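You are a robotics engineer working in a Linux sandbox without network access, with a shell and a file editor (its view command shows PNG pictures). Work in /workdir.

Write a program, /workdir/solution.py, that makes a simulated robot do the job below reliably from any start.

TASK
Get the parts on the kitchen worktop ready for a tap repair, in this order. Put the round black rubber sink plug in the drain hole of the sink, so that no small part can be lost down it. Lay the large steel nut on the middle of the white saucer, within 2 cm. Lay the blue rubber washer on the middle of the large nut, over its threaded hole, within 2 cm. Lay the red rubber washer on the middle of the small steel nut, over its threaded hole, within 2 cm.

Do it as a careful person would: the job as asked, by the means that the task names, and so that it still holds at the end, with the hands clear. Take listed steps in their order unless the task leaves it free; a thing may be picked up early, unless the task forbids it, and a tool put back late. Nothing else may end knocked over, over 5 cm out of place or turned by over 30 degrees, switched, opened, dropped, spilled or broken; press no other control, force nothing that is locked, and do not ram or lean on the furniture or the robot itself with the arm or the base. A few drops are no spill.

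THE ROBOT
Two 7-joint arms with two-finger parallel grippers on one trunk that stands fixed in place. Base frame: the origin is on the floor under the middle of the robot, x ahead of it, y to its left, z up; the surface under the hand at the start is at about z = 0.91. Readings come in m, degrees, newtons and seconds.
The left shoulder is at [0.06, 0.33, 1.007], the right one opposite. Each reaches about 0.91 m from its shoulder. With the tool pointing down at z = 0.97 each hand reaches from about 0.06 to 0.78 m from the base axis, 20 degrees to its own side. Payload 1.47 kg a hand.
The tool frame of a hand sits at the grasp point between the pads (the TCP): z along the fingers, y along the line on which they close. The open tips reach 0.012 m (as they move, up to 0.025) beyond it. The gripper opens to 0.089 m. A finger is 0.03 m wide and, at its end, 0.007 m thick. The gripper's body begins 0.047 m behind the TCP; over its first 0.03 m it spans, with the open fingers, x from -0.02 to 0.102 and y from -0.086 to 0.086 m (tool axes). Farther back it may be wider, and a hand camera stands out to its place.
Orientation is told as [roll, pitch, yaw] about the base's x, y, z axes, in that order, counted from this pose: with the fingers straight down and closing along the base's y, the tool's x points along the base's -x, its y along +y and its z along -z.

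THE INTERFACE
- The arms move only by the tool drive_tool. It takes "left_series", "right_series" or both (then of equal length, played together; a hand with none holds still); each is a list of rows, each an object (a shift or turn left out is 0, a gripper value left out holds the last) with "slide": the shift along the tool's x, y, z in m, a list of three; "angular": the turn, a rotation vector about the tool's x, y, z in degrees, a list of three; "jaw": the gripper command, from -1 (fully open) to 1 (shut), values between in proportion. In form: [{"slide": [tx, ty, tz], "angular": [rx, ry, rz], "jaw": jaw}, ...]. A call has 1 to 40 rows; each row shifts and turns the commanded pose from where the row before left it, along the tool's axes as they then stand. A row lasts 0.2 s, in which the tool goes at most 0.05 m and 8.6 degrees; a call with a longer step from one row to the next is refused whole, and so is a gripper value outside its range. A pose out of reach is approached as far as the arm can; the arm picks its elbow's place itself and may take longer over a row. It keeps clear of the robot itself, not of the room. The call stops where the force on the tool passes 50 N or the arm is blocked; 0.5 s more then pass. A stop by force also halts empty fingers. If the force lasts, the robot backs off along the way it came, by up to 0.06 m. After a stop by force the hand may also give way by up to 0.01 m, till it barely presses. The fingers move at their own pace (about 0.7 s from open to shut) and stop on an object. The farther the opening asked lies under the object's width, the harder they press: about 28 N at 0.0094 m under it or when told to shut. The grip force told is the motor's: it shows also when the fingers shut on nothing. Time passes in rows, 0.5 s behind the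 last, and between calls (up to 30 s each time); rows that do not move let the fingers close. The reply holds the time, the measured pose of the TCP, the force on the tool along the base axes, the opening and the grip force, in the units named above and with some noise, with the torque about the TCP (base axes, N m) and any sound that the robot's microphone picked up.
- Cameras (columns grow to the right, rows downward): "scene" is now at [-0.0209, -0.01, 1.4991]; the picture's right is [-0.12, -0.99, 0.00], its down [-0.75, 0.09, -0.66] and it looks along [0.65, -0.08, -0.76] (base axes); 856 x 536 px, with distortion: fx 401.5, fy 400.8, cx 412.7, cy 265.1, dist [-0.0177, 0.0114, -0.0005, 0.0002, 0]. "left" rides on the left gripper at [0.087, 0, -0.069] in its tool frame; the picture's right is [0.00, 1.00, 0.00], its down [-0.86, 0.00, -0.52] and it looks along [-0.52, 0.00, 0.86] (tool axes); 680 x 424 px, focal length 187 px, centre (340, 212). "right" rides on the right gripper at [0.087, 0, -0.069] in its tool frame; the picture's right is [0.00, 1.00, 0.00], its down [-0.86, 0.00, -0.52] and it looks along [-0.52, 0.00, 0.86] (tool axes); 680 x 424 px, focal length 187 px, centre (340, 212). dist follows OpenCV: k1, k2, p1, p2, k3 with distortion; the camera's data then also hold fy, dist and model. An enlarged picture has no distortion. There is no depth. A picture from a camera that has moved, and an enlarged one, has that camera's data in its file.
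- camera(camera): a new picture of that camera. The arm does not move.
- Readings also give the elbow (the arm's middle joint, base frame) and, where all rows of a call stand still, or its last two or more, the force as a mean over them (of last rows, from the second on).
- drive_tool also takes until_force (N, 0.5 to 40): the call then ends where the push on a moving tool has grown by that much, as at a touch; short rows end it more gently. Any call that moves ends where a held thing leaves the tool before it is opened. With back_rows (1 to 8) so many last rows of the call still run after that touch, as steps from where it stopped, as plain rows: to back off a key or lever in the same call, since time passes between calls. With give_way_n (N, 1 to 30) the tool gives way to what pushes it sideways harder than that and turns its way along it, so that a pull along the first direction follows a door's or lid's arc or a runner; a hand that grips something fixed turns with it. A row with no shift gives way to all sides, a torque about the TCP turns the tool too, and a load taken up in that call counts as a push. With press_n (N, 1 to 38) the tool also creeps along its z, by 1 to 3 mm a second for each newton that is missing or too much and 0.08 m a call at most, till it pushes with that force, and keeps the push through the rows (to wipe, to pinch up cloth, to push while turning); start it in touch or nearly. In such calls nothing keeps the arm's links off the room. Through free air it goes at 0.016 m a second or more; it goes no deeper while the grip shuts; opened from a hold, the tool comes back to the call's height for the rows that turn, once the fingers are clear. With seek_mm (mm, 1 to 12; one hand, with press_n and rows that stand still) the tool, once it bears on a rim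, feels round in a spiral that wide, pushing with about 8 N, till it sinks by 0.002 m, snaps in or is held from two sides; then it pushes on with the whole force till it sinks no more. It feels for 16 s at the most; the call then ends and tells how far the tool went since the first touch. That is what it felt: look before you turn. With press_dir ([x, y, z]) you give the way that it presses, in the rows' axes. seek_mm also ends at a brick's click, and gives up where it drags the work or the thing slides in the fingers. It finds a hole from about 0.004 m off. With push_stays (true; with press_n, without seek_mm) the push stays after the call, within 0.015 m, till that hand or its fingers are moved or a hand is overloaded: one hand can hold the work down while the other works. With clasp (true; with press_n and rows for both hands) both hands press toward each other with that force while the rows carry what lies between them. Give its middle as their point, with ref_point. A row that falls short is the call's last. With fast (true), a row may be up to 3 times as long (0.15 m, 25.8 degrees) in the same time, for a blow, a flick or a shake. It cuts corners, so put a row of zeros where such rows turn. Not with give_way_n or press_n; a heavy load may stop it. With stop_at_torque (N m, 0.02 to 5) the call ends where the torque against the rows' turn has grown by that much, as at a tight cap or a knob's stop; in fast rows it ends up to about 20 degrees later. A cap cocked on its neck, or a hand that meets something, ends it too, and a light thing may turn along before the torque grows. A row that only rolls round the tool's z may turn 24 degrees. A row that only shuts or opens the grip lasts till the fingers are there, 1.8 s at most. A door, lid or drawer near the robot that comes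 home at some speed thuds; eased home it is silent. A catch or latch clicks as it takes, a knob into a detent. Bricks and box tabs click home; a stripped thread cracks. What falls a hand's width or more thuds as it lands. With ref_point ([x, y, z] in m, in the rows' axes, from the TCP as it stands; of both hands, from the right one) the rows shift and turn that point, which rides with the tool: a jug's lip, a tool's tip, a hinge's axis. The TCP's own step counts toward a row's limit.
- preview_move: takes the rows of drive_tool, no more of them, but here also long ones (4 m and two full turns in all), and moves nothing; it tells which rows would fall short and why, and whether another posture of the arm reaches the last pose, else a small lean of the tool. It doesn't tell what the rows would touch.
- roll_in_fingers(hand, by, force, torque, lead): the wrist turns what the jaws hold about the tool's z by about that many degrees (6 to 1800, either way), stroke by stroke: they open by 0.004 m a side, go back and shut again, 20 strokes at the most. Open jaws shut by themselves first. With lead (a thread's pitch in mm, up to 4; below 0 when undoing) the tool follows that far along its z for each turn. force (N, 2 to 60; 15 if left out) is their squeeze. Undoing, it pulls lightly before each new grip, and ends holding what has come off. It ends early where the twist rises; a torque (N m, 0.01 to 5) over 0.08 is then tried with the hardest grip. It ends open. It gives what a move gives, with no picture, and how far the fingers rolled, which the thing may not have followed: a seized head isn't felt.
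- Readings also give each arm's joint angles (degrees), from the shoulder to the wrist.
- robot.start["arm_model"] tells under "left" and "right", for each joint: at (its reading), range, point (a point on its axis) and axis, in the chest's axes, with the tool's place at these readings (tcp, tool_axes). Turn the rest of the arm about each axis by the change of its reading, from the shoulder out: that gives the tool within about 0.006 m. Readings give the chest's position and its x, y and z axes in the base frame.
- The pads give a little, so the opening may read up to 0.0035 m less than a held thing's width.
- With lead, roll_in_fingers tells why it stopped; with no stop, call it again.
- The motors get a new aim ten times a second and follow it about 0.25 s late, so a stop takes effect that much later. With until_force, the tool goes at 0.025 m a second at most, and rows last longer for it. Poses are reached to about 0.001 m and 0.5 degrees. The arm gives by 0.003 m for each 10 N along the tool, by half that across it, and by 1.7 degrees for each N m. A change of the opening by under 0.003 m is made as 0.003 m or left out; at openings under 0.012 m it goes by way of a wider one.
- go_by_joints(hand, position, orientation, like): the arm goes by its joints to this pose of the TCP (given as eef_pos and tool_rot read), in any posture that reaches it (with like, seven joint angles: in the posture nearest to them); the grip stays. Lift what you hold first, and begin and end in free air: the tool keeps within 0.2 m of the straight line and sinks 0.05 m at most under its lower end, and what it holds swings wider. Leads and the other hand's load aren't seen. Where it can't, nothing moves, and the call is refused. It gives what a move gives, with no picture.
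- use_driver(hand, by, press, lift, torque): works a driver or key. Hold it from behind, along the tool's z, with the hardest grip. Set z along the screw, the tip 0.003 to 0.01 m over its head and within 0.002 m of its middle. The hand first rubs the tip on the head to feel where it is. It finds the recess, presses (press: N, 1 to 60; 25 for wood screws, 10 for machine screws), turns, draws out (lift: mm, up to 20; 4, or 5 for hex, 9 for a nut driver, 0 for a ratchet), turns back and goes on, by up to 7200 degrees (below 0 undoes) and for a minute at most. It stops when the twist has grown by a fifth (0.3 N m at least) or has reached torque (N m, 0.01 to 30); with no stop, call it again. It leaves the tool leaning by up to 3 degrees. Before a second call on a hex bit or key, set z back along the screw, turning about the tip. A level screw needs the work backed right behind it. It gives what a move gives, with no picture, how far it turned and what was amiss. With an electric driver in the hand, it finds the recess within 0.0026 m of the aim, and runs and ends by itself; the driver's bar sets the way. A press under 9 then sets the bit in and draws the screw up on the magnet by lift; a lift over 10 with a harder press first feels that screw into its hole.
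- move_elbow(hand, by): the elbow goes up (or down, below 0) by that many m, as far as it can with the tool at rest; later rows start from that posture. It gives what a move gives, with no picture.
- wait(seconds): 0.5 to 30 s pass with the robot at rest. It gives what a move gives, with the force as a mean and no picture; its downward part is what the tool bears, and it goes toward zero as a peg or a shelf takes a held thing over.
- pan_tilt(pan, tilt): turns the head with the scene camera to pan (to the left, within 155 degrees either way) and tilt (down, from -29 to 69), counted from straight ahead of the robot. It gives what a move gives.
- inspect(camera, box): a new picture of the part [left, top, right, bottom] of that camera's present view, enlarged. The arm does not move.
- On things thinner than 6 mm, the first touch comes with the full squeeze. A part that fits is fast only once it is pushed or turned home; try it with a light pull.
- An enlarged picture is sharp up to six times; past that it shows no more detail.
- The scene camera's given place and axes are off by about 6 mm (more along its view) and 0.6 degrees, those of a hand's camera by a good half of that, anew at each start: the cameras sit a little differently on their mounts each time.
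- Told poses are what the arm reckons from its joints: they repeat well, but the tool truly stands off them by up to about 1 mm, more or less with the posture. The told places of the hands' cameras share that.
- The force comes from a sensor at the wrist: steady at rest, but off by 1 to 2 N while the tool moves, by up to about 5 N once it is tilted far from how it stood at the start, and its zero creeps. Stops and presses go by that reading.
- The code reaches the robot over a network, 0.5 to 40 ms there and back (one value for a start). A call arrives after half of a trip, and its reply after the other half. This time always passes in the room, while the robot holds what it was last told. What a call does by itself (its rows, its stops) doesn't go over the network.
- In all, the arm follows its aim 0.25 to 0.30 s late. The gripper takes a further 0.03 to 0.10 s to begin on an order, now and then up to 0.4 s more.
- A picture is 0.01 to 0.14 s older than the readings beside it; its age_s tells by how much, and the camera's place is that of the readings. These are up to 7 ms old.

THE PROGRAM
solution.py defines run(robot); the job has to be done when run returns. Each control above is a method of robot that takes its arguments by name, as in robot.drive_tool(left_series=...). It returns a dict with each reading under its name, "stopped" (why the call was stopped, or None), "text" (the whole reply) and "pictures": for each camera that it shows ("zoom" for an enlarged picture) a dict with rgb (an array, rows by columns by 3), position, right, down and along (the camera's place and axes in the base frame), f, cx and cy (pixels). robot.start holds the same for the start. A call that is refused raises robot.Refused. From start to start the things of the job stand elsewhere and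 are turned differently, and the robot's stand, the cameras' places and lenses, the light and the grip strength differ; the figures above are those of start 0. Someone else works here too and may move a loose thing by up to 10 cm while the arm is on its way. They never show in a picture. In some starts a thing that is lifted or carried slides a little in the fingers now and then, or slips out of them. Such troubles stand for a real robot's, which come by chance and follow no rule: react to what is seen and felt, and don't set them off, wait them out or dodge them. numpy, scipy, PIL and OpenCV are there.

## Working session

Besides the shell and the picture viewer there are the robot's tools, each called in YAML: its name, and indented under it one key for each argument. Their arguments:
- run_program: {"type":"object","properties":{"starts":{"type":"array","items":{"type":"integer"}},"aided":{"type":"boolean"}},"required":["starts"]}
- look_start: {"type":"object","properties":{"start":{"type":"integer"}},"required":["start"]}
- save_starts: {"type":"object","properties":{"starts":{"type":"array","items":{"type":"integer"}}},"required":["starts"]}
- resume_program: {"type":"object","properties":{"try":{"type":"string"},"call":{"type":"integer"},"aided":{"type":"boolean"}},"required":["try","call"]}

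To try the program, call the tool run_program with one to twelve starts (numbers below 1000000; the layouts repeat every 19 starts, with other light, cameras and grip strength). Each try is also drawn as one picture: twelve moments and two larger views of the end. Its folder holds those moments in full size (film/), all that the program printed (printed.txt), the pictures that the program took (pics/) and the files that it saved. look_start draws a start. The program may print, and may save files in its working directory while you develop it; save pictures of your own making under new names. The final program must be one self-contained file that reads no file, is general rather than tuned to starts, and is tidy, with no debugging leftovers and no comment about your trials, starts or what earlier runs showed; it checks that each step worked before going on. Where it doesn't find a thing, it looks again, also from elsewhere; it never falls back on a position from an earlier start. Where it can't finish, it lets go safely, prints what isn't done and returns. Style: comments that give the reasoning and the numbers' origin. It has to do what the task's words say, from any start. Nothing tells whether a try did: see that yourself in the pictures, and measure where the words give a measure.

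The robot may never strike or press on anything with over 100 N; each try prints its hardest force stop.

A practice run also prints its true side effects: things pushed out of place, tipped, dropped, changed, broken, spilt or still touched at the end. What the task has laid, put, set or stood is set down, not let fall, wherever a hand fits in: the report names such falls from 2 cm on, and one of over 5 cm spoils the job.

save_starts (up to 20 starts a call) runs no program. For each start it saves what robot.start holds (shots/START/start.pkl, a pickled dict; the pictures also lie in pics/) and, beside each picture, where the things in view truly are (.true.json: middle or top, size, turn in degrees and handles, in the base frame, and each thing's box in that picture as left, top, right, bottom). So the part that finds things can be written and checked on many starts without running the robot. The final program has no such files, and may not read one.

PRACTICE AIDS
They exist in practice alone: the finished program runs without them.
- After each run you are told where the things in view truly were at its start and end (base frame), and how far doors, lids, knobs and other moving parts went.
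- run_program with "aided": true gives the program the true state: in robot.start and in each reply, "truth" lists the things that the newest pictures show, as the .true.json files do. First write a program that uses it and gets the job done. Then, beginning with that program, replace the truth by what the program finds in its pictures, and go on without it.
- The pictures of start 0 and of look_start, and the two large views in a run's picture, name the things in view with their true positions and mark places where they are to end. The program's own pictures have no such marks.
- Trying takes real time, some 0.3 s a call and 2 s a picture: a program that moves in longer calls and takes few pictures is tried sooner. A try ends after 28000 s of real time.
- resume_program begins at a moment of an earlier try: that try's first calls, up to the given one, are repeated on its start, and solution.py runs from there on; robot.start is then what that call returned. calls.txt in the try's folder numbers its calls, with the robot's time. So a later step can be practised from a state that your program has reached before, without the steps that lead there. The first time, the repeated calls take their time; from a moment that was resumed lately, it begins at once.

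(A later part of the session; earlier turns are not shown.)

run_program:
  starts: [282,283,284,285,286,287,288,289,290,291,292,293]

```text
start 282: the program ran to its end; ended at 212 s after 128 calls; force stops 0; side effects: none; picture: runs/043_start282/film.png
truly, at the start (base frame, m): sink plug middle [0.614, 0.09, 0.925], turned 62.0 degrees; sink outlet top [0.575, 0.345, 0.767], turned -90.0 degrees; m sixteen nut middle [0.447, -0.215, 0.916], turned 65.0 degrees; saucer middle [0.509, -0.558, 0.919], turned -33.0 degrees; trap washer middle [0.359, -0.245, 0.911], turned -47.0 degrees; hose washer middle [0.332, -0.515, 0.911], turned 49.0 degrees; m ten nut middle [0.306, -0.347, 0.914], turned 161.0 degrees; key tag middle [0.37, -0.519, 0.911], turned 0.0 degrees; sponge middle [0.632, 0.6, 0.926]; kettle lid middle [0.711, -0.639, 1.136], turned to -0.0 degrees (shut 0.0, open 82.0); washing-up liquid bottle middle [0.765, 0.6, 1.04], turned -48.0 degrees; kettle switch middle [0.63, -0.707, 0.948], turned to 0.0 degrees (shut 0.0, open 14.0); kettle middle [0.716, -0.664, 1.03], turned -78.0 degrees; dishwasher start key middle [0.298, -0.315, 0.815], slid to -0.0 (shut 0.0, open 0.003); dish cloth middle [0.658, 0.105, 0.997], its own corners [[0.683, 0.07, 0.944], [0.648, 0.156, 0.957], [0.629, 0.151, 0.958], [0.661, 0.064, 0.945]], 20% lying open; dishwasher rinse key middle [0.298, -0.226, 0.835], slid to -0.0 (shut 0.0, open 0.003)
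truly, at the end (base frame, m): sink plug middle [0.581, 0.344, 0.78], turned -125.0 degrees; sink outlet top [0.575, 0.345, 0.767], turned -90.0 degrees; m sixteen nut middle [0.508, -0.559, 0.921], turned 40.0 degrees; saucer middle [0.509, -0.558, 0.919], turned -33.0 degrees; trap washer middle [0.509, -0.56, 0.929], turned -51.0 degrees; hose washer middle [0.307, -0.347, 0.919], turned 60.0 degrees; m ten nut middle [0.306, -0.347, 0.914], turned 161.0 degrees; key tag middle [0.37, -0.519, 0.911], turned 0.0 degrees; dishwasher start key middle [0.298, -0.315, 0.815], slid to -0.0 (shut 0.0, open 0.003); dishwasher rinse key middle [0.298, -0.226, 0.835], slid to -0.0 (shut 0.0, open 0.003); dishwasher quick key middle [0.298, -0.188, 0.835], slid to -0.0 (shut 0.0, open 0.003); cutlery drawer middle [0.498, -0.74, 0.797], slid to 0.0 (shut 0.0, open 0.42); dishwasher eco key middle [0.298, -0.15, 0.835], slid to -0.0 (shut 0.0, open 0.003)
truly, parts that move: kettle lid turns from 0 (shut) to 82 (open) degrees: -0 at the start, -0 to -0 on the way, -0 at the end; kettle switch turns from 0 (shut) to 14 (open) degrees: 0 at the start, 0 to 0 on the way, 0 at the end; dishwasher start key slides from 0 (shut) to 3 (open) mm: -0 at the start, -0 to -0 on the way, -0 at the end; dishwasher rinse key slides from 0 (shut) to 3 (open) mm: -0 at the start, -0 to -0 on the way, -0 at the end; dishwasher quick key slides from 0 (shut) to 3 (open) mm: -0 at the start, -0 to -0 on the way, -0 at the end; dishwasher eco key slides from 0 (shut) to 3 (open) mm: -0 at the start, -0 to -0 on the way, -0 at the end; cutlery drawer slides from 0 (shut) to 420 (open) mm: 0 at the start, 0 to 0 on the way, 0 at the end; tap lever turns from 0 (shut) to 28 (open) degrees: -0 at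 the start, -0 to -0 on the way, -0 at the end
The sink plug is on the drain, 0.004 m from its middle.
The large nut is on the saucer, 0.002 m from its middle.
The blue washer is on the large nut, 0.002 m from its middle.
The red washer is on the small nut, 0.000 m from its middle.

start 283: the program ran to its end; ended at 285 s after 192 calls; force stops 0; side effects: none; picture: runs/043_start283/film.png
truly, at the start (base frame, m): sink plug middle [0.579, -0.025, 0.925], turned 16.0 degrees; sink outlet top [0.525, 0.345, 0.767], turned -90.0 degrees; m sixteen nut middle [0.448, -0.228, 0.916], turned 121.0 degrees; saucer middle [0.531, -0.45, 0.919], turned -102.0 degrees; trap washer middle [0.488, -0.287, 0.911], turned 16.0 degrees; hose washer middle [0.41, -0.561, 0.911], turned -68.0 degrees; m ten nut middle [0.537, -0.293, 0.914], turned -73.0 degrees; sponge middle [0.582, 0.6, 0.926]; key tag middle [0.32, -0.538, 0.911], turned 0.0 degrees; washing-up liquid bottle middle [0.715, 0.6, 1.04], turned -48.0 degrees; dishwasher start key middle [0.248, -0.315, 0.815], slid to -0.0 (shut 0.0, open 0.003); hand soap bottle middle [0.798, 0.574, 1.001], turned -20.0 degrees; dish cloth middle [0.608, 0.105, 0.997], its own corners [[0.633, 0.07, 0.944], [0.598, 0.156, 0.957], [0.579, 0.151, 0.958], [0.611, 0.064, 0.945]], 20% lying open
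truly, at the end (base frame, m): sink plug middle [0.527, 0.346, 0.78], turned 40.0 degrees; sink outlet top [0.525, 0.345, 0.767], turned -90.0 degrees; m sixteen nut middle [0.532, -0.45, 0.921], turned -62.0 degrees; saucer middle [0.531, -0.45, 0.919], turned -102.0 degrees; trap washer middle [0.53, -0.45, 0.929], turned 8.0 degrees; hose washer middle [0.537, -0.293, 0.919], turned -44.0 degrees; m ten nut middle [0.537, -0.293, 0.914], turned -73.0 degrees; key tag middle [0.32, -0.538, 0.911], turned 0.0 degrees; tea towel middle [0.021, 0.615, 1.019], its own corners [[0.029, 0.648, 0.643], [0.017, 0.59, 0.647], [-0.019, 0.6, 1.242], [0.023, 0.649, 1.228]], 4% lying open; dishwasher start key middle [0.248, -0.315, 0.815], slid to -0.0 (shut 0.0, open 0.003); checked hand towel middle [-0.108, 0.621, 1.023], its own corners [[-0.215, 0.61, 0.655], [-0.053, 0.595, 0.656], [-0.126, 0.571, 1.222], [-0.098, 0.649, 1.219]], 5% lying open; cutlery drawer middle [0.448, -0.74, 0.797], slid to 0.0 (shut 0.0, open 0.42); sponge middle [0.582, 0.6, 0.926]; kettle switch middle [0.58, -0.707, 0.948], turned to 0.0 degrees (shut 0.0, open 14.0)
truly, parts that move: dishwasher start key slides from 0 (shut) to 3 (open) mm: -0 at the start, -0 to -0 on the way, -0 at the end; kettle switch turns from 0 (shut) to 14 (open) degrees: 0 at the start, 0 to 0 on the way, 0 at the end; cutlery drawer slides from 0 (shut) to 420 (open) mm: 0 at the start, 0 to 0 on the way, 0 at the end; tap lever turns from 0 (shut) to 28 (open) degrees: -0 at the start, -0 to -0 on the way, -0 at the end; dishwasher power key slides from 0 (shut) to 3 (open) mm: -0 at the start, -0 to -0 on the way, -0 at the end; dishwasher eco key slides from 0 (shut) to 3 (open) mm: -0 at the start, -0 to -0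 on the way, -0 at the end; dishwasher quick key slides from 0 (shut) to 3 (open) mm: -0 at the start, -0 to -0 on the way, -0 at the end; kettle lid turns from 0 (shut) to 82 (open) degrees: -0 at the start, -0 to -0 on the way, -0 at the end
Setback: it slipped out of the fingers.
The sink plug is on the drain, 0.001 m from its middle.
Setback: it slipped out of the fingers.
The large nut is on the saucer, 0.000 m from its middle.
The blue washer is on the large nut, 0.001 m from its middle.
The red washer is on the small nut, 0.001 m from its middle.

start 284: the program ran to its end; ended at 1000 s after 419 calls; force stops 0; side effects: none; picture: runs/043_start284/film.png
truly, at the start (base frame, m): sink plug middle [0.711, 0.64, 0.925], turned 126.0 degrees; sink outlet top [0.525, 0.945, 0.767], turned -90.0 degrees; m sixteen nut middle [0.369, 0.414, 0.916], turned 80.0 degrees; saucer middle [0.553, 0.377, 0.919], turned 63.0 degrees; trap washer middle [0.443, 0.339, 0.911], turned 31.0 degrees; hose washer middle [0.469, 0.097, 0.911], turned 93.0 degrees; m ten nut middle [0.54, 0.106, 0.914], turned 86.0 degrees; key tag middle [0.412, 0.19, 0.911], turned 0.0 degrees; tap lever middle [0.623, 0.626, 1.064], turned to -0.0 degrees (shut 0.0, open 28.0); kettle lid middle [0.661, -0.039, 1.136], turned to -0.0 degrees (shut 0.0, open 82.0); kettle switch middle [0.58, -0.107, 0.948], turned to 0.0 degrees (shut 0.0, open 14.0); dishwasher start key middle [0.248, 0.285, 0.815], slid to -0.0 (shut 0.0, open 0.003); dish cloth middle [0.608, 0.705, 0.997], its own corners [[0.633, 0.67, 0.944], [0.598, 0.756, 0.957], [0.579, 0.751, 0.958], [0.611, 0.664, 0.945]], 20% lying open; kettle middle [0.666, -0.064, 1.03], turned -78.0 degrees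; kettle base middle [0.66, -0.035, 0.921], turned -78.0 degrees; cutlery drawer middle [0.448, -0.14, 0.797], slid to 0.0 (shut 0.0, open 0.42)
truly, at the end (base frame, m): sink plug middle [0.525, 0.946, 0.78], turned 128.0 degrees; sink outlet top [0.525, 0.945, 0.767], turned -90.0 degrees; m sixteen nut middle [0.437, 0.385, 0.922], turned -126.0 degrees; saucer middle [0.553, 0.377, 0.919], turned 63.0 degrees; trap washer middle [0.443, 0.339, 0.911], turned 31.0 degrees; hose washer middle [0.469, 0.097, 0.911], turned 93.0 degrees; m ten nut middle [0.54, 0.106, 0.914], turned 86.0 degrees; dishwasher start key middle [0.248, 0.285, 0.815], slid to -0.0 (shut 0.0, open 0.003); cutlery drawer middle [0.448, -0.14, 0.797], slid to 0.0 (shut 0.0, open 0.42); kettle switch middle [0.58, -0.107, 0.948], turned to 0.0 degrees (shut 0.0, open 14.0); tap lever middle [0.623, 0.626, 1.064], turned to -0.0 degrees (shut 0.0, open 28.0); key tag middle [0.412, 0.19, 0.911], turned 0.0 degrees; dish cloth middle [0.608, 0.705, 0.997], its own corners [[0.633, 0.67, 0.944], [0.598, 0.756, 0.957], [0.579, 0.751, 0.958], [0.611, 0.664, 0.945]], 20% lying open
truly, parts that move: tap lever turns from 0 (shut) to 28 (open) degrees: -0 at the start, -0 to -0 on the way, -0 at the end; kettle lid turns from 0 (shut) to 82 (open) degrees: -0 at the start, -0 to -0 on the way, -0 at the end; kettle switch turns from 0 (shut) to 14 (open) degrees: 0 at the start, 0 to 0 on the way, 0 at the end; dishwasher start key slides from 0 (shut) to 3 (open) mm: -0 at the start, -0 to -0 on the way, -0 at the end; cutlery drawer slides from 0 (shut) to 420 (open) mm: 0 at the start, 0 to 0 on the way, 0 at the end; dishwasher door turns from 0 (shut) to 89 (open) degrees: 0 at the start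, 0 to 0 on the way, 0 at the end; dishwasher rinse key slides from 0 (shut) to 3 (open) mm: -0 at the start, -0 to -0 on the way, -0 at the end; portion drawer slides from 0 (shut) to 420 (open) mm: 0 at the start, 0 to 0 on the way, 0 at the end
The sink plug is on the drain, 0.001 m from its middle.
Setback: it slipped out of the fingers.
Setback: the large nut was not found.
Setback: the large nut was not found.
Setback: the large nut was not found.
Not done: the large nut is not on the saucer.
Not done: the blue washer is not on the large nut.
Not done: the red washer is not on the small nut.

start 285: the program ran to its end; ended at 199 s after 131 calls; force stops 0; side effects: none; picture: runs/043_start285/film.png
truly, at the start (base frame, m): sink plug middle [0.564, -0.01, 0.925], turned -97.0 degrees; sink outlet top [0.525, 0.295, 0.767], turned -90.0 degrees; m sixteen nut middle [0.287, -0.306, 0.916], turned -129.0 degrees; saucer middle [0.538, -0.404, 0.919], turned -86.0 degrees; trap washer middle [0.287, -0.482, 0.911], turned -51.0 degrees; hose washer middle [0.396, -0.56, 0.911], turned -19.0 degrees; m ten nut middle [0.335, -0.345, 0.914], turned -28.0 degrees; key tag middle [0.32, -0.536, 0.911], turned 0.0 degrees; sponge middle [0.582, 0.55, 0.926]; washing-up liquid bottle middle [0.715, 0.55, 1.04], turned -48.0 degrees; kettle lid middle [0.661, -0.689, 1.136], turned to -0.0 degrees (shut 0.0, open 82.0); kettle switch middle [0.58, -0.757, 0.948], turned to 0.0 degrees (shut 0.0, open 14.0); kettle middle [0.666, -0.714, 1.03], turned -78.0 degrees; soap pump middle [0.791, 0.505, 1.125], slid to -0.0 (shut 0.0, open 0.013); hand soap bottle middle [0.798, 0.524, 1.001], turned -20.0 degrees; kettle base middle [0.66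, -0.685, 0.921], turned -78.0 degrees
truly, at the end (base frame, m): sink plug middle [0.523, 0.295, 0.78], turned -37.0 degrees; sink outlet top [0.525, 0.295, 0.767], turned -90.0 degrees; m sixteen nut middle [0.537, -0.404, 0.921], turned -155.0 degrees; saucer middle [0.538, -0.404, 0.919], turned -86.0 degrees; trap washer middle [0.535, -0.403, 0.929], turned -48.0 degrees; hose washer middle [0.335, -0.345, 0.919], turned 5.0 degrees; m ten nut middle [0.335, -0.345, 0.914], turned -28.0 degrees; key tag middle [0.32, -0.536, 0.911], turned 0.0 degrees; dishwasher start key middle [0.248, -0.365, 0.815], slid to -0.0 (shut 0.0, open 0.003); sponge middle [0.582, 0.55, 0.926]; dishwasher eco key middle [0.248, -0.2, 0.835], slid to -0.0 (shut 0.0, open 0.003); dishwasher power key middle [0.248, -0.157, 0.835], slid to -0.0 (shut 0.0, open 0.003); checked hand towel middle [-0.108, 0.571, 1.023], its own corners [[-0.215, 0.56, 0.655], [-0.053, 0.545, 0.656], [-0.126, 0.521, 1.222], [-0.098, 0.599, 1.219]], 5% lying open; cutlery drawer middle [0.448, -0.79, 0.797], slid to 0.0 (shut 0.0, open 0.42); kettle switch middle [0.58, -0.757, 0.948], turned to 0.0 degrees (shut 0.0, open 14.0); washing-up liquid bottle middle [0.715, 0.55, 1.04], turned -48.0 degrees
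truly, parts that move: kettle lid turns from 0 (shut) to 82 (open) degrees: -0 at the start, -0 to -0 on the way, -0 at the end; kettle switch turns from 0 (shut) to 14 (open) degrees: 0 at the start, 0 to 0 on the way, 0 at the end; soap pump slides from 0 (shut) to 13 (open) mm: -0 at the start, -0 to -0 on the way, -0 at the end; dishwasher start key slides from 0 (shut) to 3 (open) mm: -0 at the start, -0 to -0 on the way, -0 at the end; tap lever turns from 0 (shut) to 28 (open) degrees: -0 at the start, -0 to -0 on the way, -0 at the end; dishwasher door turns from 0 (shut) to 89 (open) degrees: 0 at the start, 0 to 0 on the way, 0 at the end; dishwasher eco key slides from 0 (shut) to 3 (open) mm: -0 at the start, -0 to -0 on the way, -0 at the end; cutlery drawer slides from 0 (shut) to 420 (open) mm: 0 at the start, 0 to 0 on the way, 0 at the end
The sink plug is on the drain, 0.003 m from its middle.
The large nut is on the saucer, 0.001 m from its middle.
The blue washer is on the large nut, 0.002 m from its middle.
The red washer is on the small nut, 0.000 m from its middle.

start 286: the program ran to its end; ended at 223 s after 145 calls; force stops 0; side effects: none; picture: runs/043_start286/film.png
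truly, at the start (base frame, m): sink plug middle [0.602, -0.128, 0.925], turned 114.0 degrees; sink outlet top [0.525, 0.345, 0.767], turned -90.0 degrees; m sixteen nut middle [0.262, -0.445, 0.916], turned -7.0 degrees; saucer middle [0.413, -0.299, 0.919], turned 168.0 degrees; trap washer middle [0.287, -0.216, 0.911], turned 119.0 degrees; hose washer middle [0.469, -0.575, 0.911], turned 154.0 degrees; m ten nut middle [0.537, -0.444, 0.914], turned 151.0 degrees; key tag middle [0.32, -0.519, 0.911], turned 0.0 degrees; tap lever middle [0.623, 0.026, 1.064], turned to -0.0 degrees (shut 0.0, open 28.0); dish cloth middle [0.608, 0.105, 0.997], its own corners [[0.633, 0.07, 0.944], [0.598, 0.156, 0.957], [0.579, 0.151, 0.958], [0.611, 0.064, 0.945]], 20% lying open; kettle lid middle [0.661, -0.639, 1.136], turned to -0.0 degrees (shut 0.0, open 82.0); dishwasher start key middle [0.248, -0.315, 0.815], slid to -0.0 (shut 0.0, open 0.003); kettle switch middle [0.58, -0.707, 0.948], turned to 0.0 degrees (shut 0.0, open 14.0); kettle middle [0.666, -0.664, 1.03], turned -78.0 degrees; kettle base middle [0.66, -0.635, 0.921], turned -78.0 degrees
truly, at the end (base frame, m): sink plug middle [0.525, 0.343, 0.78], turned 136.0 degrees; sink outlet top [0.525, 0.345, 0.767], turned -90.0 degrees; m sixteen nut middle [0.412, -0.3, 0.921], turned -60.0 degrees; saucer middle [0.413, -0.299, 0.919], turned 168.0 degrees; trap washer middle [0.412, -0.3, 0.929], turned 101.0 degrees; hose washer middle [0.537, -0.444, 0.919], turned -175.0 degrees; m ten nut middle [0.537, -0.444, 0.914], turned 151.0 degrees; key tag middle [0.32, -0.519, 0.911], turned 0.0 degrees; dishwasher start key middle [0.248, -0.315, 0.815], slid to -0.0 (shut 0.0, open 0.003); sponge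 middle [0.582, 0.6, 0.926]; cutlery drawer middle [0.448, -0.74, 0.797], slid to 0.0 (shut 0.0, open 0.42); kettle switch middle [0.58, -0.707, 0.948], turned to 0.0 degrees (shut 0.0, open 14.0); washing-up liquid bottle middle [0.715, 0.6, 1.04], turned -48.0 degrees
truly, parts that move: tap lever turns from 0 (shut) to 28 (open) degrees: -0 at the start, -0 to -0 on the way, -0 at the end; kettle lid turns from 0 (shut) to 82 (open) degrees: -0 at the start, -0 to -0 on the way, -0 at the end; dishwasher start key slides from 0 (shut) to 3 (open) mm: -0 at the start, -0 to -0 on the way, -0 at the end; kettle switch turns from 0 (shut) to 14 (open) degrees: 0 at the start, 0 to 0 on the way, 0 at the end; cutlery drawer slides from 0 (shut) to 420 (open) mm: 0 at the start, 0 to 0 on the way, 0 at the end; soap pump slides from 0 (shut) to 13 (open) mm: -0 at the start, -0 to -0 on the way, -0 at the end; portion drawer slides from 0 (shut) to 420 (open) mm: 0 at the start, 0 to 0 on the way, 0 at the end; dishwasher door turns from 0 (shut) to 89 (open) degrees: 0 at the start, 0 to 0 on the way, 0 at the end
The sink plug is on the drain, 0.002 m from its middle.
The large nut is on the saucer, 0.002 m from its middle.
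The blue washer is on the large nut, 0.001 m from its middle.
The red washer is on the small nut, 0.001 m from its middle.

start 287: the program ran to its end; ended at 254 s after 162 calls; force stops 0; side effects: none; picture: runs/043_start287/film.png
truly, at the start (base frame, m): sink plug middle [0.714, 0.096, 0.925], turned -53.0 degrees; sink outlet top [0.525, 0.345, 0.767], turned -90.0 degrees; m sixteen nut middle [0.373, -0.243, 0.916], turned 148.0 degrees; saucer middle [0.47, -0.392, 0.919], turned 152.0 degrees; trap washer middle [0.351, -0.359, 0.911], turned -56.0 degrees; hose washer middle [0.264, -0.225, 0.911], turned -105.0 degrees; m ten nut middle [0.441, -0.261, 0.914], turned 135.0 degrees; key tag middle [0.357, -0.41, 0.911], turned 0.0 degrees; sponge middle [0.582, 0.6, 0.926]; dishwasher start key middle [0.248, -0.315, 0.815], slid to -0.0 (shut 0.0, open 0.003); washing-up liquid bottle middle [0.715, 0.6, 1.04], turned -48.0 degrees; soap pump middle [0.791, 0.555, 1.125], slid to -0.0 (shut 0.0, open 0.013); hand soap bottle middle [0.798, 0.574, 1.001], turned -20.0 degrees; tap lever middle [0.623, 0.026, 1.064], turned to -0.0 degrees (shut 0.0, open 28.0); kettle cord middle [0.747, -0.266, 0.945]
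truly, at the end (base frame, m): sink plug middle [0.527, 0.349, 0.78], turned -5.0 degrees; sink outlet top [0.525, 0.345, 0.767], turned -90.0 degrees; m sixteen nut middle [0.47, -0.391, 0.921], turned 145.0 degrees; saucer middle [0.47, -0.392, 0.919], turned 152.0 degrees; trap washer middle [0.47, -0.391, 0.929], turned -96.0 degrees; hose washer middle [0.441, -0.261, 0.919], turned -97.0 degrees; m ten nut middle [0.441, -0.261, 0.914], turned 135.0 degrees; key tag middle [0.357, -0.41, 0.911], turned 0.0 degrees; sponge middle [0.582, 0.6, 0.926]; dishwasher start key middle [0.248, -0.315, 0.815], slid to -0.0 (shut 0.0, open 0.003); checked hand towel middle [-0.108, 0.621, 1.023], its own corners [[-0.215, 0.61, 0.655], [-0.053, 0.595, 0.656], [-0.126, 0.571, 1.222], [-0.098, 0.649, 1.219]], 5% lying open; kettle switch middle [0.58, -0.707, 0.948], turned to 0.0 degrees (shut 0.0, open 14.0); cutlery drawer middle [0.448, -0.74, 0.797], slid to 0.0 (shut 0.0, open 0.42); washing-up liquid bottle middle [0.715, 0.6, 1.04], turned -48.0 degrees
truly, parts that move: dishwasher start key slides from 0 (shut) to 3 (open) mm: -0 at the start, -0 to -0 on the way, -0 at the end; soap pump slides from 0 (shut) to 13 (open) mm: -0 at the start, -0 to -0 on the way, -0 at the end; tap lever turns from 0 (shut) to 28 (open) degrees: -0 at the start, -0 to -0 on the way, -0 at the end; kettle switch turns from 0 (shut) to 14 (open) degrees: 0 at the start, 0 to 0 on the way, 0 at the end; cutlery drawer slides from 0 (shut) to 420 (open) mm: 0 at the start, 0 to 0 on the way, 0 at the end; dishwasher rinse key slides from 0 (shut) to 3 (open) mm: -0 at the start, -0 to -0 on the way, -0 at the end; dishwasher quick key slides from 0 (shut) to 3 (open) mm: -0 at the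 start, -0 to -0 on the way, -0 at the end; kettle lid turns from 0 (shut) to 82 (open) degrees: -0 at the start, -0 to -0 on the way, -0 at the end
Setback: it slipped out of the fingers.
The sink plug is on the drain, 0.004 m from its middle.
The large nut is on the saucer, 0.000 m from its middle.
The blue washer is on the large nut, 0.000 m from its middle.
The red washer is on the small nut, 0.001 m from its middle.

start 288: the program ran to its end; ended at 224 s after 145 calls; force stops 0; side effects: none; picture: runs/043_start288/film.png
truly, at the start (base frame, m): sink plug middle [0.52, 0.051, 0.925], turned -70.0 degrees; sink outlet top [0.525, 0.345, 0.767], turned -90.0 degrees; m sixteen nut middle [0.383, -0.463, 0.916], turned -160.0 degrees; saucer middle [0.53, -0.358, 0.919], turned -29.0 degrees; trap washer middle [0.294, -0.384, 0.911], turned -60.0 degrees; hose washer middle [0.364, -0.522, 0.911], turned 147.0 degrees; m ten nut middle [0.452, -0.61, 0.914], turned 119.0 degrees; tap lever middle [0.623, 0.026, 1.064], turned to -0.0 degrees (shut 0.0, open 28.0); dish cloth middle [0.608, 0.105, 0.997], its own corners [[0.633, 0.07, 0.944], [0.598, 0.156, 0.957], [0.579, 0.151, 0.958], [0.611, 0.064, 0.945]], 20% lying open; key tag middle [0.32, -0.558, 0.911], turned 0.0 degrees; kettle lid middle [0.661, -0.639, 1.136], turned to -0.0 degrees (shut 0.0, open 82.0); kettle switch middle [0.58, -0.707, 0.948], turned to 0.0 degrees (shut 0.0, open 14.0); kettle middle [0.666, -0.664, 1.03], turned -78.0 degrees; kettle base middle [0.66, -0.635, 0.921], turned -78.0 degrees; dishwasher start key middle [0.248, -0.315, 0.815], slid to -0.0 (shut 0.0, open 0.003)
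truly, at the end (base frame, m): sink plug middle [0.525, 0.344, 0.78], turned -75.0 degrees; sink outlet top [0.525, 0.345, 0.767], turned -90.0 degrees; m sixteen nut middle [0.531, -0.357, 0.921], turned -155.0 degrees; saucer middle [0.53, -0.358, 0.919], turned -28.0 degrees; trap washer middle [0.53, -0.358, 0.929], turned -50.0 degrees; hose washer middle [0.453, -0.611, 0.919], turned 136.0 degrees; key tag middle [0.32, -0.558, 0.911], turned 0.0 degrees; dishwasher start key middle [0.248, -0.315, 0.815], slid to -0.0 (shut 0.0, open 0.003); checked hand towel middle [-0.108, 0.621, 1.023], its own corners [[-0.215, 0.61, 0.655], [-0.053, 0.595, 0.656], [-0.126, 0.571, 1.222], [-0.098, 0.649, 1.219]], 5% lying open; cutlery drawer middle [0.448, -0.74, 0.797], slid to 0.0 (shut 0.0, open 0.42); sponge middle [0.582, 0.6, 0.926]; kettle switch middle [0.58, -0.707, 0.948], turned to 0.0 degrees (shut 0.0, open 14.0)
truly, parts that move: tap lever turns from 0 (shut) to 28 (open) degrees: -0 at the start, -0 to -0 on the way, -0 at the end; kettle lid turns from 0 (shut) to 82 (open) degrees: -0 at the start, -0 to -0 on the way, -0 at the end; kettle switch turns from 0 (shut) to 14 (open) degrees: 0 at the start, 0 to 0 on the way, 0 at the end; dishwasher start key slides from 0 (shut) to 3 (open) mm: -0 at the start, -0 to -0 on the way, -0 at the end; cutlery drawer slides from 0 (shut) to 420 (open) mm: 0 at the start, 0 to 0 on the way, 0 at the end; portion drawer slides from 0 (shut) to 420 (open) mm: 0 at the start, 0 to 0 on the way, 0 at the end
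Setback: the fingers missed the sink plug.
The sink plug is on the drain, 0.002 m from its middle.
The large nut is on the saucer, 0.001 m from its middle.
The blue washer is on the large nut, 0.000 m from its middle.
The red washer is on the small nut, 0.002 m from its middle.

start 289: the program ran to its end; ended at 215 s after 120 calls; force stops 0; side effects: none; picture: runs/043_start289/film.png
truly, at the start (base frame, m): sink plug middle [0.707, 0.254, 0.925], turned 180.0 degrees; sink outlet top [0.525, 0.645, 0.767], turned -90.0 degrees; m sixteen nut middle [0.262, -0.026, 0.916], turned -92.0 degrees; saucer middle [0.524, -0.112, 0.919], turned 166.0 degrees; trap washer middle [0.526, 0.099, 0.911], turned -140.0 degrees; hose washer middle [0.26, 0.023, 0.911], turned 147.0 degrees; m ten nut middle [0.287, -0.171, 0.914], turned -23.0 degrees; key tag middle [0.32, -0.197, 0.911], turned 0.0 degrees; dishwasher start key middle [0.248, -0.015, 0.815], slid to -0.0 (shut 0.0, open 0.003); tap lever middle [0.623, 0.326, 1.064], turned to -0.0 degrees (shut 0.0, open 28.0); dish cloth middle [0.608, 0.405, 0.997], its own corners [[0.633, 0.37, 0.944], [0.598, 0.456, 0.957], [0.579, 0.451, 0.958], [0.611, 0.364, 0.945]], 20% lying open
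truly, at the end (base frame, m): sink plug middle [0.524, 0.647, 0.78], turned -177.0 degrees; sink outlet top [0.525, 0.645, 0.767], turned -90.0 degrees; m sixteen nut middle [0.525, -0.112, 0.921], turned -63.0 degrees; saucer middle [0.524, -0.112, 0.919], turned 166.0 degrees; trap washer middle [0.526, -0.112, 0.929], turned -151.0 degrees; hose washer middle [0.287, -0.171, 0.919], turned 131.0 degrees; m ten nut middle [0.287, -0.171, 0.914], turned -23.0 degrees; cutlery drawer middle [0.448, -0.44, 0.797], slid to 0.0 (shut 0.0, open 0.42); key tag middle [0.32, -0.197, 0.911], turned 0.0 degrees; kettle switch middle [0.58, -0.407, 0.948], turned to 0.0 degrees (shut 0.0, open 14.0); dish cloth middle [0.608, 0.405, 0.997], its own corners [[0.633, 0.37, 0.944], [0.598, 0.456, 0.957], [0.579, 0.451, 0.958], [0.611, 0.364, 0.945]], 20% lying open; portion drawer middle [0.443, -0.44, 0.673], slid to 0.0 (shut 0.0, open 0.42); tea towel middle [0.021, 0.915, 1.019], its own corners [[0.029, 0.948, 0.643], [0.017, 0.89, 0.647], [-0.019, 0.9, 1.242], [0.023, 0.949, 1.228]], 4% lying open; tap lever middle [0.623, 0.326, 1.064], turned to -0.0 degrees (shut 0.0, open 28.0)
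truly, parts that move: dishwasher start key slides from 0 (shut) to 3 (open) mm: -0 at the start, -0 to -0 on the way, -0 at the end; tap lever turns from 0 (shut) to 28 (open) degrees: -0 at the start, -0 to -0 on the way, -0 at the end; kettle switch turns from 0 (shut) to 14 (open) degrees: 0 at the start, 0 to 0 on the way, 0 at the end; kettle lid turns from 0 (shut) to 82 (open) degrees: -0 at the start, -0 to -0 on the way, -0 at the end; cutlery drawer slides from 0 (shut) to 420 (open) mm: 0 at the start, 0 to 0 on the way, 0 at the end; portion drawer slides from 0 (shut) to 420 (open) mm: 0 at the start, 0 to 0 on the way, 0 at the end; dishwasher eco key slides from 0 (shut) to 3 (open) mm: -0 at the start, -0 to -0 on the way, -0 at the end; dishwasher quick key slides from 0 (shut) to 3 (open) mm: -0 at the start, -0 to -0 on the way, -0 at the end
The sink plug is on the drain, 0.003 m from its middle.
The large nut is on the saucer, 0.001 m from its middle.
The blue washer is on the large nut, 0.000 m from its middle.
The red washer is on the small nut, 0.000 m from its middle.

start 290: the program ran to its end; ended at 217 s after 134 calls; force stops 0; side effects: none; picture: runs/043_start290/film.png
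truly, at the start (base frame, m): sink plug middle [0.693, -0.082, 0.925], turned -66.0 degrees; sink outlet top [0.525, 0.345, 0.767], turned -90.0 degrees; m sixteen nut middle [0.298, -0.31, 0.916], turned 167.0 degrees; saucer middle [0.558, -0.339, 0.919], turned -119.0 degrees; trap washer middle [0.283, -0.432, 0.911], turned -11.0 degrees; hose washer middle [0.316, -0.501, 0.911], turned 100.0 degrees; m ten nut middle [0.412, -0.37, 0.914], turned -21.0 degrees; key tag middle [0.32, -0.447, 0.911], turned 0.0 degrees; kettle lid middle [0.661, -0.639, 1.136], turned to -0.0 degrees (shut 0.0, open 82.0); sponge middle [0.582, 0.6, 0.926]; tea towel middle [0.021, 0.615, 1.019], its own corners [[0.029, 0.648, 0.643], [0.017, 0.59, 0.647], [-0.019, 0.6, 1.242], [0.023, 0.649, 1.228]], 4% lying open; dishwasher start key middle [0.248, -0.315, 0.815], slid to -0.0 (shut 0.0, open 0.003); dish cloth middle [0.608, 0.105, 0.997], its own corners [[0.633, 0.07, 0.944], [0.598, 0.156, 0.957], [0.579, 0.151, 0.958], [0.611, 0.064, 0.945]], 20% lying open; bottle cap middle [0.715, 0.6, 1.165], turned -48.0 degrees; kettle middle [0.666, -0.664, 1.03], turned -78.0 degrees; kettle switch middle [0.58, -0.707, 0.948], turned to 0.0 degrees (shut 0.0, open 14.0)
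truly, at the end (base frame, m): sink plug middle [0.525, 0.342, 0.78], turned -35.0 degrees; sink outlet top [0.525, 0.345, 0.767], turned -90.0 degrees; m sixteen nut middle [0.558, -0.339, 0.921], turned 150.0 degrees; saucer middle [0.558, -0.339, 0.919], turned -119.0 degrees; trap washer middle [0.558, -0.339, 0.929], turned -3.0 degrees; hose washer middle [0.412, -0.37, 0.919], turned 95.0 degrees; m ten nut middle [0.412, -0.37, 0.914], turned -21.0 degrees; key tag middle [0.32, -0.447, 0.911], turned 0.0 degrees; tea towel middle [0.021, 0.615, 1.019], its own corners [[0.029, 0.648, 0.643], [0.017, 0.59, 0.647], [-0.019, 0.6, 1.242], [0.023, 0.649, 1.228]], 4% lying open; dishwasher start key middle [0.248, -0.315, 0.815], slid to -0.0 (shut 0.0, open 0.003); checked hand towel middle [-0.108, 0.621, 1.023], its own corners [[-0.215, 0.61, 0.655], [-0.053, 0.595, 0.656], [-0.126, 0.571, 1.222], [-0.098, 0.649, 1.219]], 5% lying open; cutlery drawer middle [0.448, -0.74, 0.797], slid to 0.0 (shut 0.0, open 0.42); sponge middle [0.582, 0.6, 0.926]; kettle switch middle [0.58, -0.707, 0.948], turned to 0.0 degrees (shut 0.0, open 14.0)
truly, parts that move: kettle lid turns from 0 (shut) to 82 (open) degrees: -0 at the start, -0 to -0 on the way, -0 at the end; dishwasher start key slides from 0 (shut) to 3 (open) mm: -0 at the start, -0 to -0 on the way, -0 at the end; kettle switch turns from 0 (shut) to 14 (open) degrees: 0 at the start, 0 to 0 on the way, 0 at the end; cutlery drawer slides from 0 (shut) to 420 (open) mm: 0 at the start, 0 to 0 on the way, 0 at the end; tap lever turns from 0 (shut) to 28 (open) degrees: -0 at the start, -0 to -0 on the way, -0 at the end; dishwasher rinse key slides from 0 (shut) to 3 (open) mm: -0 at the start, -0 to -0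 on the way, -0 at the end; dishwasher quick key slides from 0 (shut) to 3 (open) mm: -0 at the start, -0 to -0 on the way, -0 at the end; dishwasher door turns from 0 (shut) to 89 (open) degrees: 0 at the start, 0 to 0 on the way, 0 at the end
The sink plug is on the drain, 0.003 m from its middle.
The large nut is on the saucer, 0.001 m from its middle.
The blue washer is on the large nut, 0.001 m from its middle.
The red washer is on the small nut, 0.000 m from its middle.

start 291: the program ran to its end; ended at 215 s after 121 calls; force stops 0; side effects: none; picture: runs/043_start291/film.png
truly, at the start (base frame, m): sink plug middle [0.562, 0.084, 0.925], turned -64.0 degrees; sink outlet top [0.525, 0.345, 0.767], turned -90.0 degrees; m sixteen nut middle [0.453, -0.371, 0.916], turned -59.0 degrees; saucer middle [0.547, -0.244, 0.919], turned -69.0 degrees; trap washer middle [0.307, -0.213, 0.911], turned -79.0 degrees; hose washer middle [0.434, -0.281, 0.911], turned 34.0 degrees; m ten nut middle [0.322, -0.381, 0.914], turned -119.0 degrees; tap lever middle [0.623, 0.026, 1.064], turned to -0.0 degrees (shut 0.0, open 28.0); dish cloth middle [0.608, 0.105, 0.997], its own corners [[0.633, 0.07, 0.944], [0.598, 0.156, 0.957], [0.579, 0.151, 0.958], [0.611, 0.064, 0.945]], 20% lying open; key tag middle [0.354, -0.41, 0.911], turned 0.0 degrees; dishwasher start key middle [0.248, -0.315, 0.815], slid to -0.0 (shut 0.0, open 0.003); kettle plug middle [0.829, -0.078, 1.075], turned -90.0 degrees
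truly, at the end (base frame, m): sink plug middle [0.524, 0.345, 0.78], turned -28.0 degrees; sink outlet top [0.525, 0.345, 0.767], turned -90.0 degrees; m sixteen nut middle [0.547, -0.243, 0.921], turned -31.0 degrees; saucer middle [0.547, -0.244, 0.919], turned -69.0 degrees; trap washer middle [0.546, -0.244, 0.929], turned -82.0 degrees; hose washer middle [0.321, -0.382, 0.919], turned 19.0 degrees; m ten nut middle [0.322, -0.381, 0.914], turned -119.0 degrees; key tag middle [0.354, -0.41, 0.911], turned 0.0 degrees; dishwasher start key middle [0.248, -0.315, 0.815], slid to -0.0 (shut 0.0, open 0.003); cutlery drawer middle [0.448, -0.74, 0.797], slid to 0.0 (shut 0.0, open 0.42); sponge middle [0.582, 0.6, 0.926]; kettle switch middle [0.58, -0.707, 0.948], turned to 0.0 degrees (shut 0.0, open 14.0)
truly, parts that move: tap lever turns from 0 (shut) to 28 (open) degrees: -0 at the start, -0 to -0 on the way, -0 at the end; dishwasher start key slides from 0 (shut) to 3 (open) mm: -0 at the start, -0 to -0 on the way, -0 at the end; cutlery drawer slides from 0 (shut) to 420 (open) mm: 0 at the start, 0 to 0 on the way, 0 at the end; kettle switch turns from 0 (shut) to 14 (open) degrees: 0 at the start, 0 to 0 on the way, 0 at the end; kettle lid turns from 0 (shut) to 82 (open) degrees: -0 at the start, -0 to -0 on the way, -0 at the end; dishwasher door turns from 0 (shut) to 89 (open) degrees: 0 at the start, 0 to 0 on the way, 0 at the end
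The sink plug is on the drain, 0.001 m from its middle.
The large nut is on the saucer, 0.001 m from its middle.
The blue washer is on the large nut, 0.001 m from its middle.
The red washer is on the small nut, 0.001 m from its middle.

start 292: the program ran to its end; ended at 212 s after 143 calls; force stops 0; side effects: none; picture: runs/043_start292/film.png
truly, at the start (base frame, m): sink plug middle [0.73, -0.151, 0.925], turned -170.0 degrees; sink outlet top [0.575, 0.295, 0.767], turned -90.0 degrees; m sixteen nut middle [0.49, -0.422, 0.916], turned 166.0 degrees; saucer middle [0.517, -0.317, 0.919], turned -166.0 degrees; trap washer middle [0.316, -0.274, 0.911], turned -55.0 degrees; hose washer middle [0.437, -0.469, 0.911], turned -67.0 degrees; m ten nut middle [0.302, -0.471, 0.914], turned -31.0 degrees; key tag middle [0.37, -0.637, 0.911], turned 0.0 degrees; tea towel middle [0.071, 0.565, 1.019], its own corners [[0.079, 0.598, 0.643], [0.067, 0.54, 0.647], [0.031, 0.55, 1.242], [0.073, 0.599, 1.228]], 4% lying open; dishwasher start key middle [0.298, -0.365, 0.815], slid to -0.0 (shut 0.0, open 0.003); kettle lid middle [0.711, -0.689, 1.136], turned to -0.0 degrees (shut 0.0, open 82.0); sponge middle [0.632, 0.55, 0.926]; kettle switch middle [0.63, -0.757, 0.948], turned to 0.0 degrees (shut 0.0, open 14.0); kettle middle [0.716, -0.714, 1.03], turned -78.0 degrees; kettle base middle [0.71, -0.685, 0.921], turned -78.0 degrees; kettle cord middle [0.797, -0.316, 0.945]
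truly, at the end (base frame, m): sink plug middle [0.575, 0.293, 0.78], turned -125.0 degrees; sink outlet top [0.575, 0.295, 0.767], turned -90.0 degrees; m sixteen nut middle [0.517, -0.317, 0.921], turned 155.0 degrees; saucer middle [0.517, -0.317, 0.919], turned -166.0 degrees; trap washer middle [0.517, -0.317, 0.929], turned -64.0 degrees; hose washer middle [0.303, -0.472, 0.919], turned -76.0 degrees; m ten nut middle [0.302, -0.471, 0.914], turned -31.0 degrees; key tag middle [0.37, -0.637, 0.911], turned 0.0 degrees; dishwasher start key middle [0.298, -0.365, 0.815], slid to -0.0 (shut 0.0, open 0.003); dish cloth middle [0.658, 0.055, 0.997], its own corners [[0.683, 0.02, 0.944], [0.648, 0.106, 0.957], [0.629, 0.101, 0.958], [0.661, 0.014, 0.945]], 20% lying open; tap lever middle [0.673, -0.024, 1.064], turned to -0.0 degrees (shut 0.0, open 28.0); cutlery drawer middle [0.498, -0.79, 0.797], slid to 0.0 (shut 0.0, open 0.42)
truly, parts that move: dishwasher start key slides from 0 (shut) to 3 (open) mm: -0 at the start, -0 to -0 on the way, -0 at the end; kettle lid turns from 0 (shut) to 82 (open) degrees: -0 at the start, -0 to -0 on the way, -0 at the end; kettle switch turns from 0 (shut) to 14 (open) degrees: 0 at the start, 0 to 0 on the way, 0 at the end; cutlery drawer slides from 0 (shut) to 420 (open) mm: 0 at the start, 0 to 0 on the way, 0 at the end; tap lever turns from 0 (shut) to 28 (open) degrees: -0 at the start, -0 to -0 on the way, -0 at the end; soap pump slides from 0 (shut) to 13 (open) mm: -0 at the start, -0 to -0 on the way, -0 at the end; dishwasher door turns from 0 (shut) to 89 (open) degrees: 0 at the start, 0 to 0 on the way, 0 at the end; dishwasher rinse key slides from 0 (shut) to 3 (open) mm: -0 at the start, -0 to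 -0 on the way, -0 at the end
The sink plug is on the drain, 0.002 m from its middle.
The large nut is on the saucer, 0.001 m from its middle.
The blue washer is on the large nut, 0.001 m from its middle.
The red washer is on the small nut, 0.001 m from its middle.

start 293: the program ran to its end; ended at 224 s after 153 calls; force stops 0; side effects: none; picture: runs/043_start293/film.png
truly, at the start (base frame, m): sink plug middle [0.733, 0.071, 0.925], turned 35.0 degrees; sink outlet top [0.525, 0.345, 0.767], turned -90.0 degrees; m sixteen nut middle [0.26, -0.281, 0.916], turned 24.0 degrees; saucer middle [0.532, -0.236, 0.919], turned -137.0 degrees; trap washer middle [0.369, -0.392, 0.911], turned 124.0 degrees; hose washer middle [0.285, -0.577, 0.911], turned 95.0 degrees; m ten nut middle [0.347, -0.339, 0.914], turned 57.0 degrees; key tag middle [0.32, -0.46, 0.911], turned 0.0 degrees; dishwasher start key middle [0.248, -0.315, 0.815], slid to -0.0 (shut 0.0, open 0.003); sponge middle [0.582, 0.6, 0.926]; washing-up liquid bottle middle [0.715, 0.6, 1.04], turned -48.0 degrees; soap pump middle [0.791, 0.555, 1.125], slid to -0.0 (shut 0.0, open 0.013); hand soap bottle middle [0.798, 0.574, 1.001], turned -20.0 degrees; dish cloth middle [0.608, 0.105, 0.997], its own corners [[0.633, 0.07, 0.944], [0.598, 0.156, 0.957], [0.579, 0.151, 0.958], [0.611, 0.064, 0.945]], 20% lying open
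truly, at the end (base frame, m): sink plug middle [0.526, 0.347, 0.78], turned 102.0 degrees; sink outlet top [0.525, 0.345, 0.767], turned -90.0 degrees; m sixteen nut middle [0.533, -0.236, 0.921], turned -5.0 degrees; saucer middle [0.532, -0.236, 0.919], turned -137.0 degrees; trap washer middle [0.534, -0.235, 0.929], turned 130.0 degrees; hose washer middle [0.348, -0.339, 0.919], turned 131.0 degrees; m ten nut middle [0.347, -0.339, 0.914], turned 57.0 degrees; key tag middle [0.32, -0.46, 0.911], turned 0.0 degrees; sponge middle [0.582, 0.6, 0.926]; dishwasher start key middle [0.248, -0.315, 0.815], slid to -0.0 (shut 0.0, open 0.003); checked hand towel middle [-0.108, 0.621, 1.023], its own corners [[-0.215, 0.61, 0.655], [-0.053, 0.595, 0.656], [-0.126, 0.571, 1.222], [-0.098, 0.649, 1.219]], 5% lying open; kettle switch middle [0.58, -0.707, 0.948], turned to 0.0 degrees (shut 0.0, open 14.0); cutlery drawer middle [0.448, -0.74, 0.797], slid to 0.0 (shut 0.0, open 0.42); washing-up liquid bottle middle [0.715, 0.6, 1.04], turned -48.0 degrees
truly, parts that move: dishwasher start key slides from 0 (shut) to 3 (open) mm: -0 at the start, -0 to -0 on the way, -0 at the end; soap pump slides from 0 (shut) to 13 (open) mm: -0 at the start, -0 to -0 on the way, -0 at the end; kettle switch turns from 0 (shut) to 14 (open) degrees: 0 at the start, 0 to 0 on the way, 0 at the end; cutlery drawer slides from 0 (shut) to 420 (open) mm: 0 at the start, 0 to 0 on the way, 0 at the end; tap lever turns from 0 (shut) to 28 (open) degrees: -0 at the start, -0 to -0 on the way, -0 at the end; dishwasher rinse key slides from 0 (shut) to 3 (open) mm: -0 at the start, -0 to -0 on the way, -0 at the end; dishwasher quick key slides from 0 (shut) to 3 (open) mm: -0 at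 the start, -0 to -0 on the way, -0 at the end; dishwasher door turns from 0 (shut) to 89 (open) degrees: 0 at the start, 0 to 0 on the way, 0 at the end
The sink plug is on the drain, 0.002 m from its middle.
The large nut is on the saucer, 0.000 m from its middle.
The blue washer is on the large nut, 0.002 m from its middle.
The red washer is on the small nut, 0.001 m from its middle.
```

```bash
cd /workdir && cp solution.py /tmp/solution_run043.py && rm -rf /tmp/src_ctx9 && cp -r src /tmp/src_ctx9; sed -n 1,140p runs/043_start284/calls.txt | cut -c1-150; ls runs/043_start284/pics | wc -l; cat /tmp/tl.py
```

```text
1 1.5 s camera
2 1.5 s camera
3 10.6 s drive_tool
4 14.7 s drive_tool
5 17.6 s drive_tool
6 18.6 s move_elbow
7 27.3 s drive_tool
8 31.0 s drive_tool
9 33.7 s drive_tool
10 34.8 s move_elbow
11 50.3 s drive_tool
12 52.7 s drive_tool
13 53.8 s drive_tool
14 53.8 s inspect
15 54.1 s inspect
16 54.2 s inspect
17 59.0 s drive_tool
18 70.3 s drive_tool
19 75.3 s drive_tool
20 75.3 s inspect
21 75.6 s inspect
22 78.1 s drive_tool
23 78.2 s inspect
24 78.4 s inspect
25 80.1 s drive_tool
26 80.1 s inspect
27 82.9 s drive_tool
28 84.5 s drive_tool
29 85.7 s drive_tool
30 86.5 s drive_tool
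31 88.5 s drive_tool
32 96.8 s drive_tool
33 98.9 s drive_tool
34 100.2 s drive_tool
35 100.3 s inspect
36 101.4 s drive_tool
37 102.5 s drive_tool
38 104.3 s drive_tool
39 105.2 s drive_tool
40 106.2 s drive_tool
41 107.8 s drive_tool
42 109.4 s drive_tool
43 109.4 s inspect
44 111.3 s drive_tool
45 111.3 s inspect
46 114.2 s drive_tool
47 115.8 s drive_tool
48 116.8 s drive_tool
49 117.6 s drive_tool
50 119.5 s drive_tool
51 121.8 s drive_tool
52 123.9 s drive_tool
53 125.5 s drive_tool
54 125.5 s inspect
55 126.6 s drive_tool
56 128.3 s drive_tool
57 130.5 s drive_tool
58 131.6 s drive_tool
59 133.0 s drive_tool
60 134.5 s drive_tool
61 136.1 s drive_tool
62 136.1 s inspect
63 138.0 s inspect
64 138.0 s inspect
65 141.1 s pan_tilt
66 141.1 s camera
67 141.1 s inspect
68 143.2 s pan_tilt
69 143.2 s camera
70 143.3 s inspect
71 143.3 s inspect
72 143.4 s inspect
73 144.5 s drive_tool
74 147.6 s drive_tool
75 149.7 s drive_tool
76 151.9 s drive_tool
77 151.9 s inspect
78 153.5 s drive_tool
79 153.5 s inspect
80 156.1 s drive_tool
81 157.9 s drive_tool
82 158.7 s drive_tool
83 159.6 s drive_tool
84 160.4 s drive_tool
85 162.2 s drive_tool
86 164.5 s drive_tool
87 164.5 s inspect
88 166.4 s inspect
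89 168.8 s inspect
90 171.2 s inspect
91 173.8 s inspect
92 175.4 s inspect
93 178.1 s inspect
94 180.7 s inspect
95 183.2 s inspect
96 187.4 s pan_tilt
97 187.4 s camera
98 187.5 s inspect
99 191.4 s pan_tilt
100 191.4 s camera
101 191.4 s inspect
102 193.7 s inspect
103 197.4 s pan_tilt
104 197.4 s camera
105 197.5 s inspect
106 202.1 s drive_tool
107 202.1 s inspect
108 205.7 s drive_tool
109 205.7 s inspect
110 210.2 s drive_tool
111 210.2 s inspect
112 214.9 s drive_tool
113 214.9 s inspect
114 218.6 s drive_tool
115 218.6 s inspect
116 222.7 s drive_tool
117 224.2 s drive_tool
118 225.6 s drive_tool
119 225.6 s inspect
120 232.5 s drive_tool
121 232.5 s inspect
122 240.4 s drive_tool
123 240.4 s inspect
124 245.3 s drive_tool
125 247.2 s drive_tool
126 249.2 s drive_tool
127 249.2 s inspect
128 259.4 s drive_tool
129 259.4 s inspect
130 264.8 s drive_tool
131 267.3 s drive_tool
132 269.8 s drive_tool
133 269.8 s inspect
134 275.7 s drive_tool
135 282.3 s drive_tool
136 284.4 s drive_tool
137 284.4 s inspect
138 288.0 s drive_tool
139 289.9 s drive_tool
140 291.2 s drive_tool
328
import cv2,numpy as np,glob,json,sys
def tile(fs,out,cols=3,w=420):
    ims=[]
    for f in fs:
        im=cv2.imread(f); im=cv2.resize(im,(w,int(w*424/680)),interpolation=cv2.INTER_AREA)
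        im=(255*(im/255)**0.7).astype(np.uint8)
        cv2.putText(im,f.split('/')[-1][:-4],(4,16),0,.5,(0,255,255),1); ims.append(im)
        j=json.load(open(f[:-4]+'.json')); print(f,np.round(j['position'],3),np.round(j['along'],2),round(j['f']))
    while len(ims)%cols: ims.append(ims[0]*0)
    cv2.imwrite(out,np.vstack([np.hstack(ims[i:i+cols]) for i in range(0,len(ims),cols)]))
tile([glob.glob(f'{sys.argv[1]}/pics/{int(n):03d}_*.png')[0] for n in sys.argv[2:]],'/workdir/dev/t.png')
```

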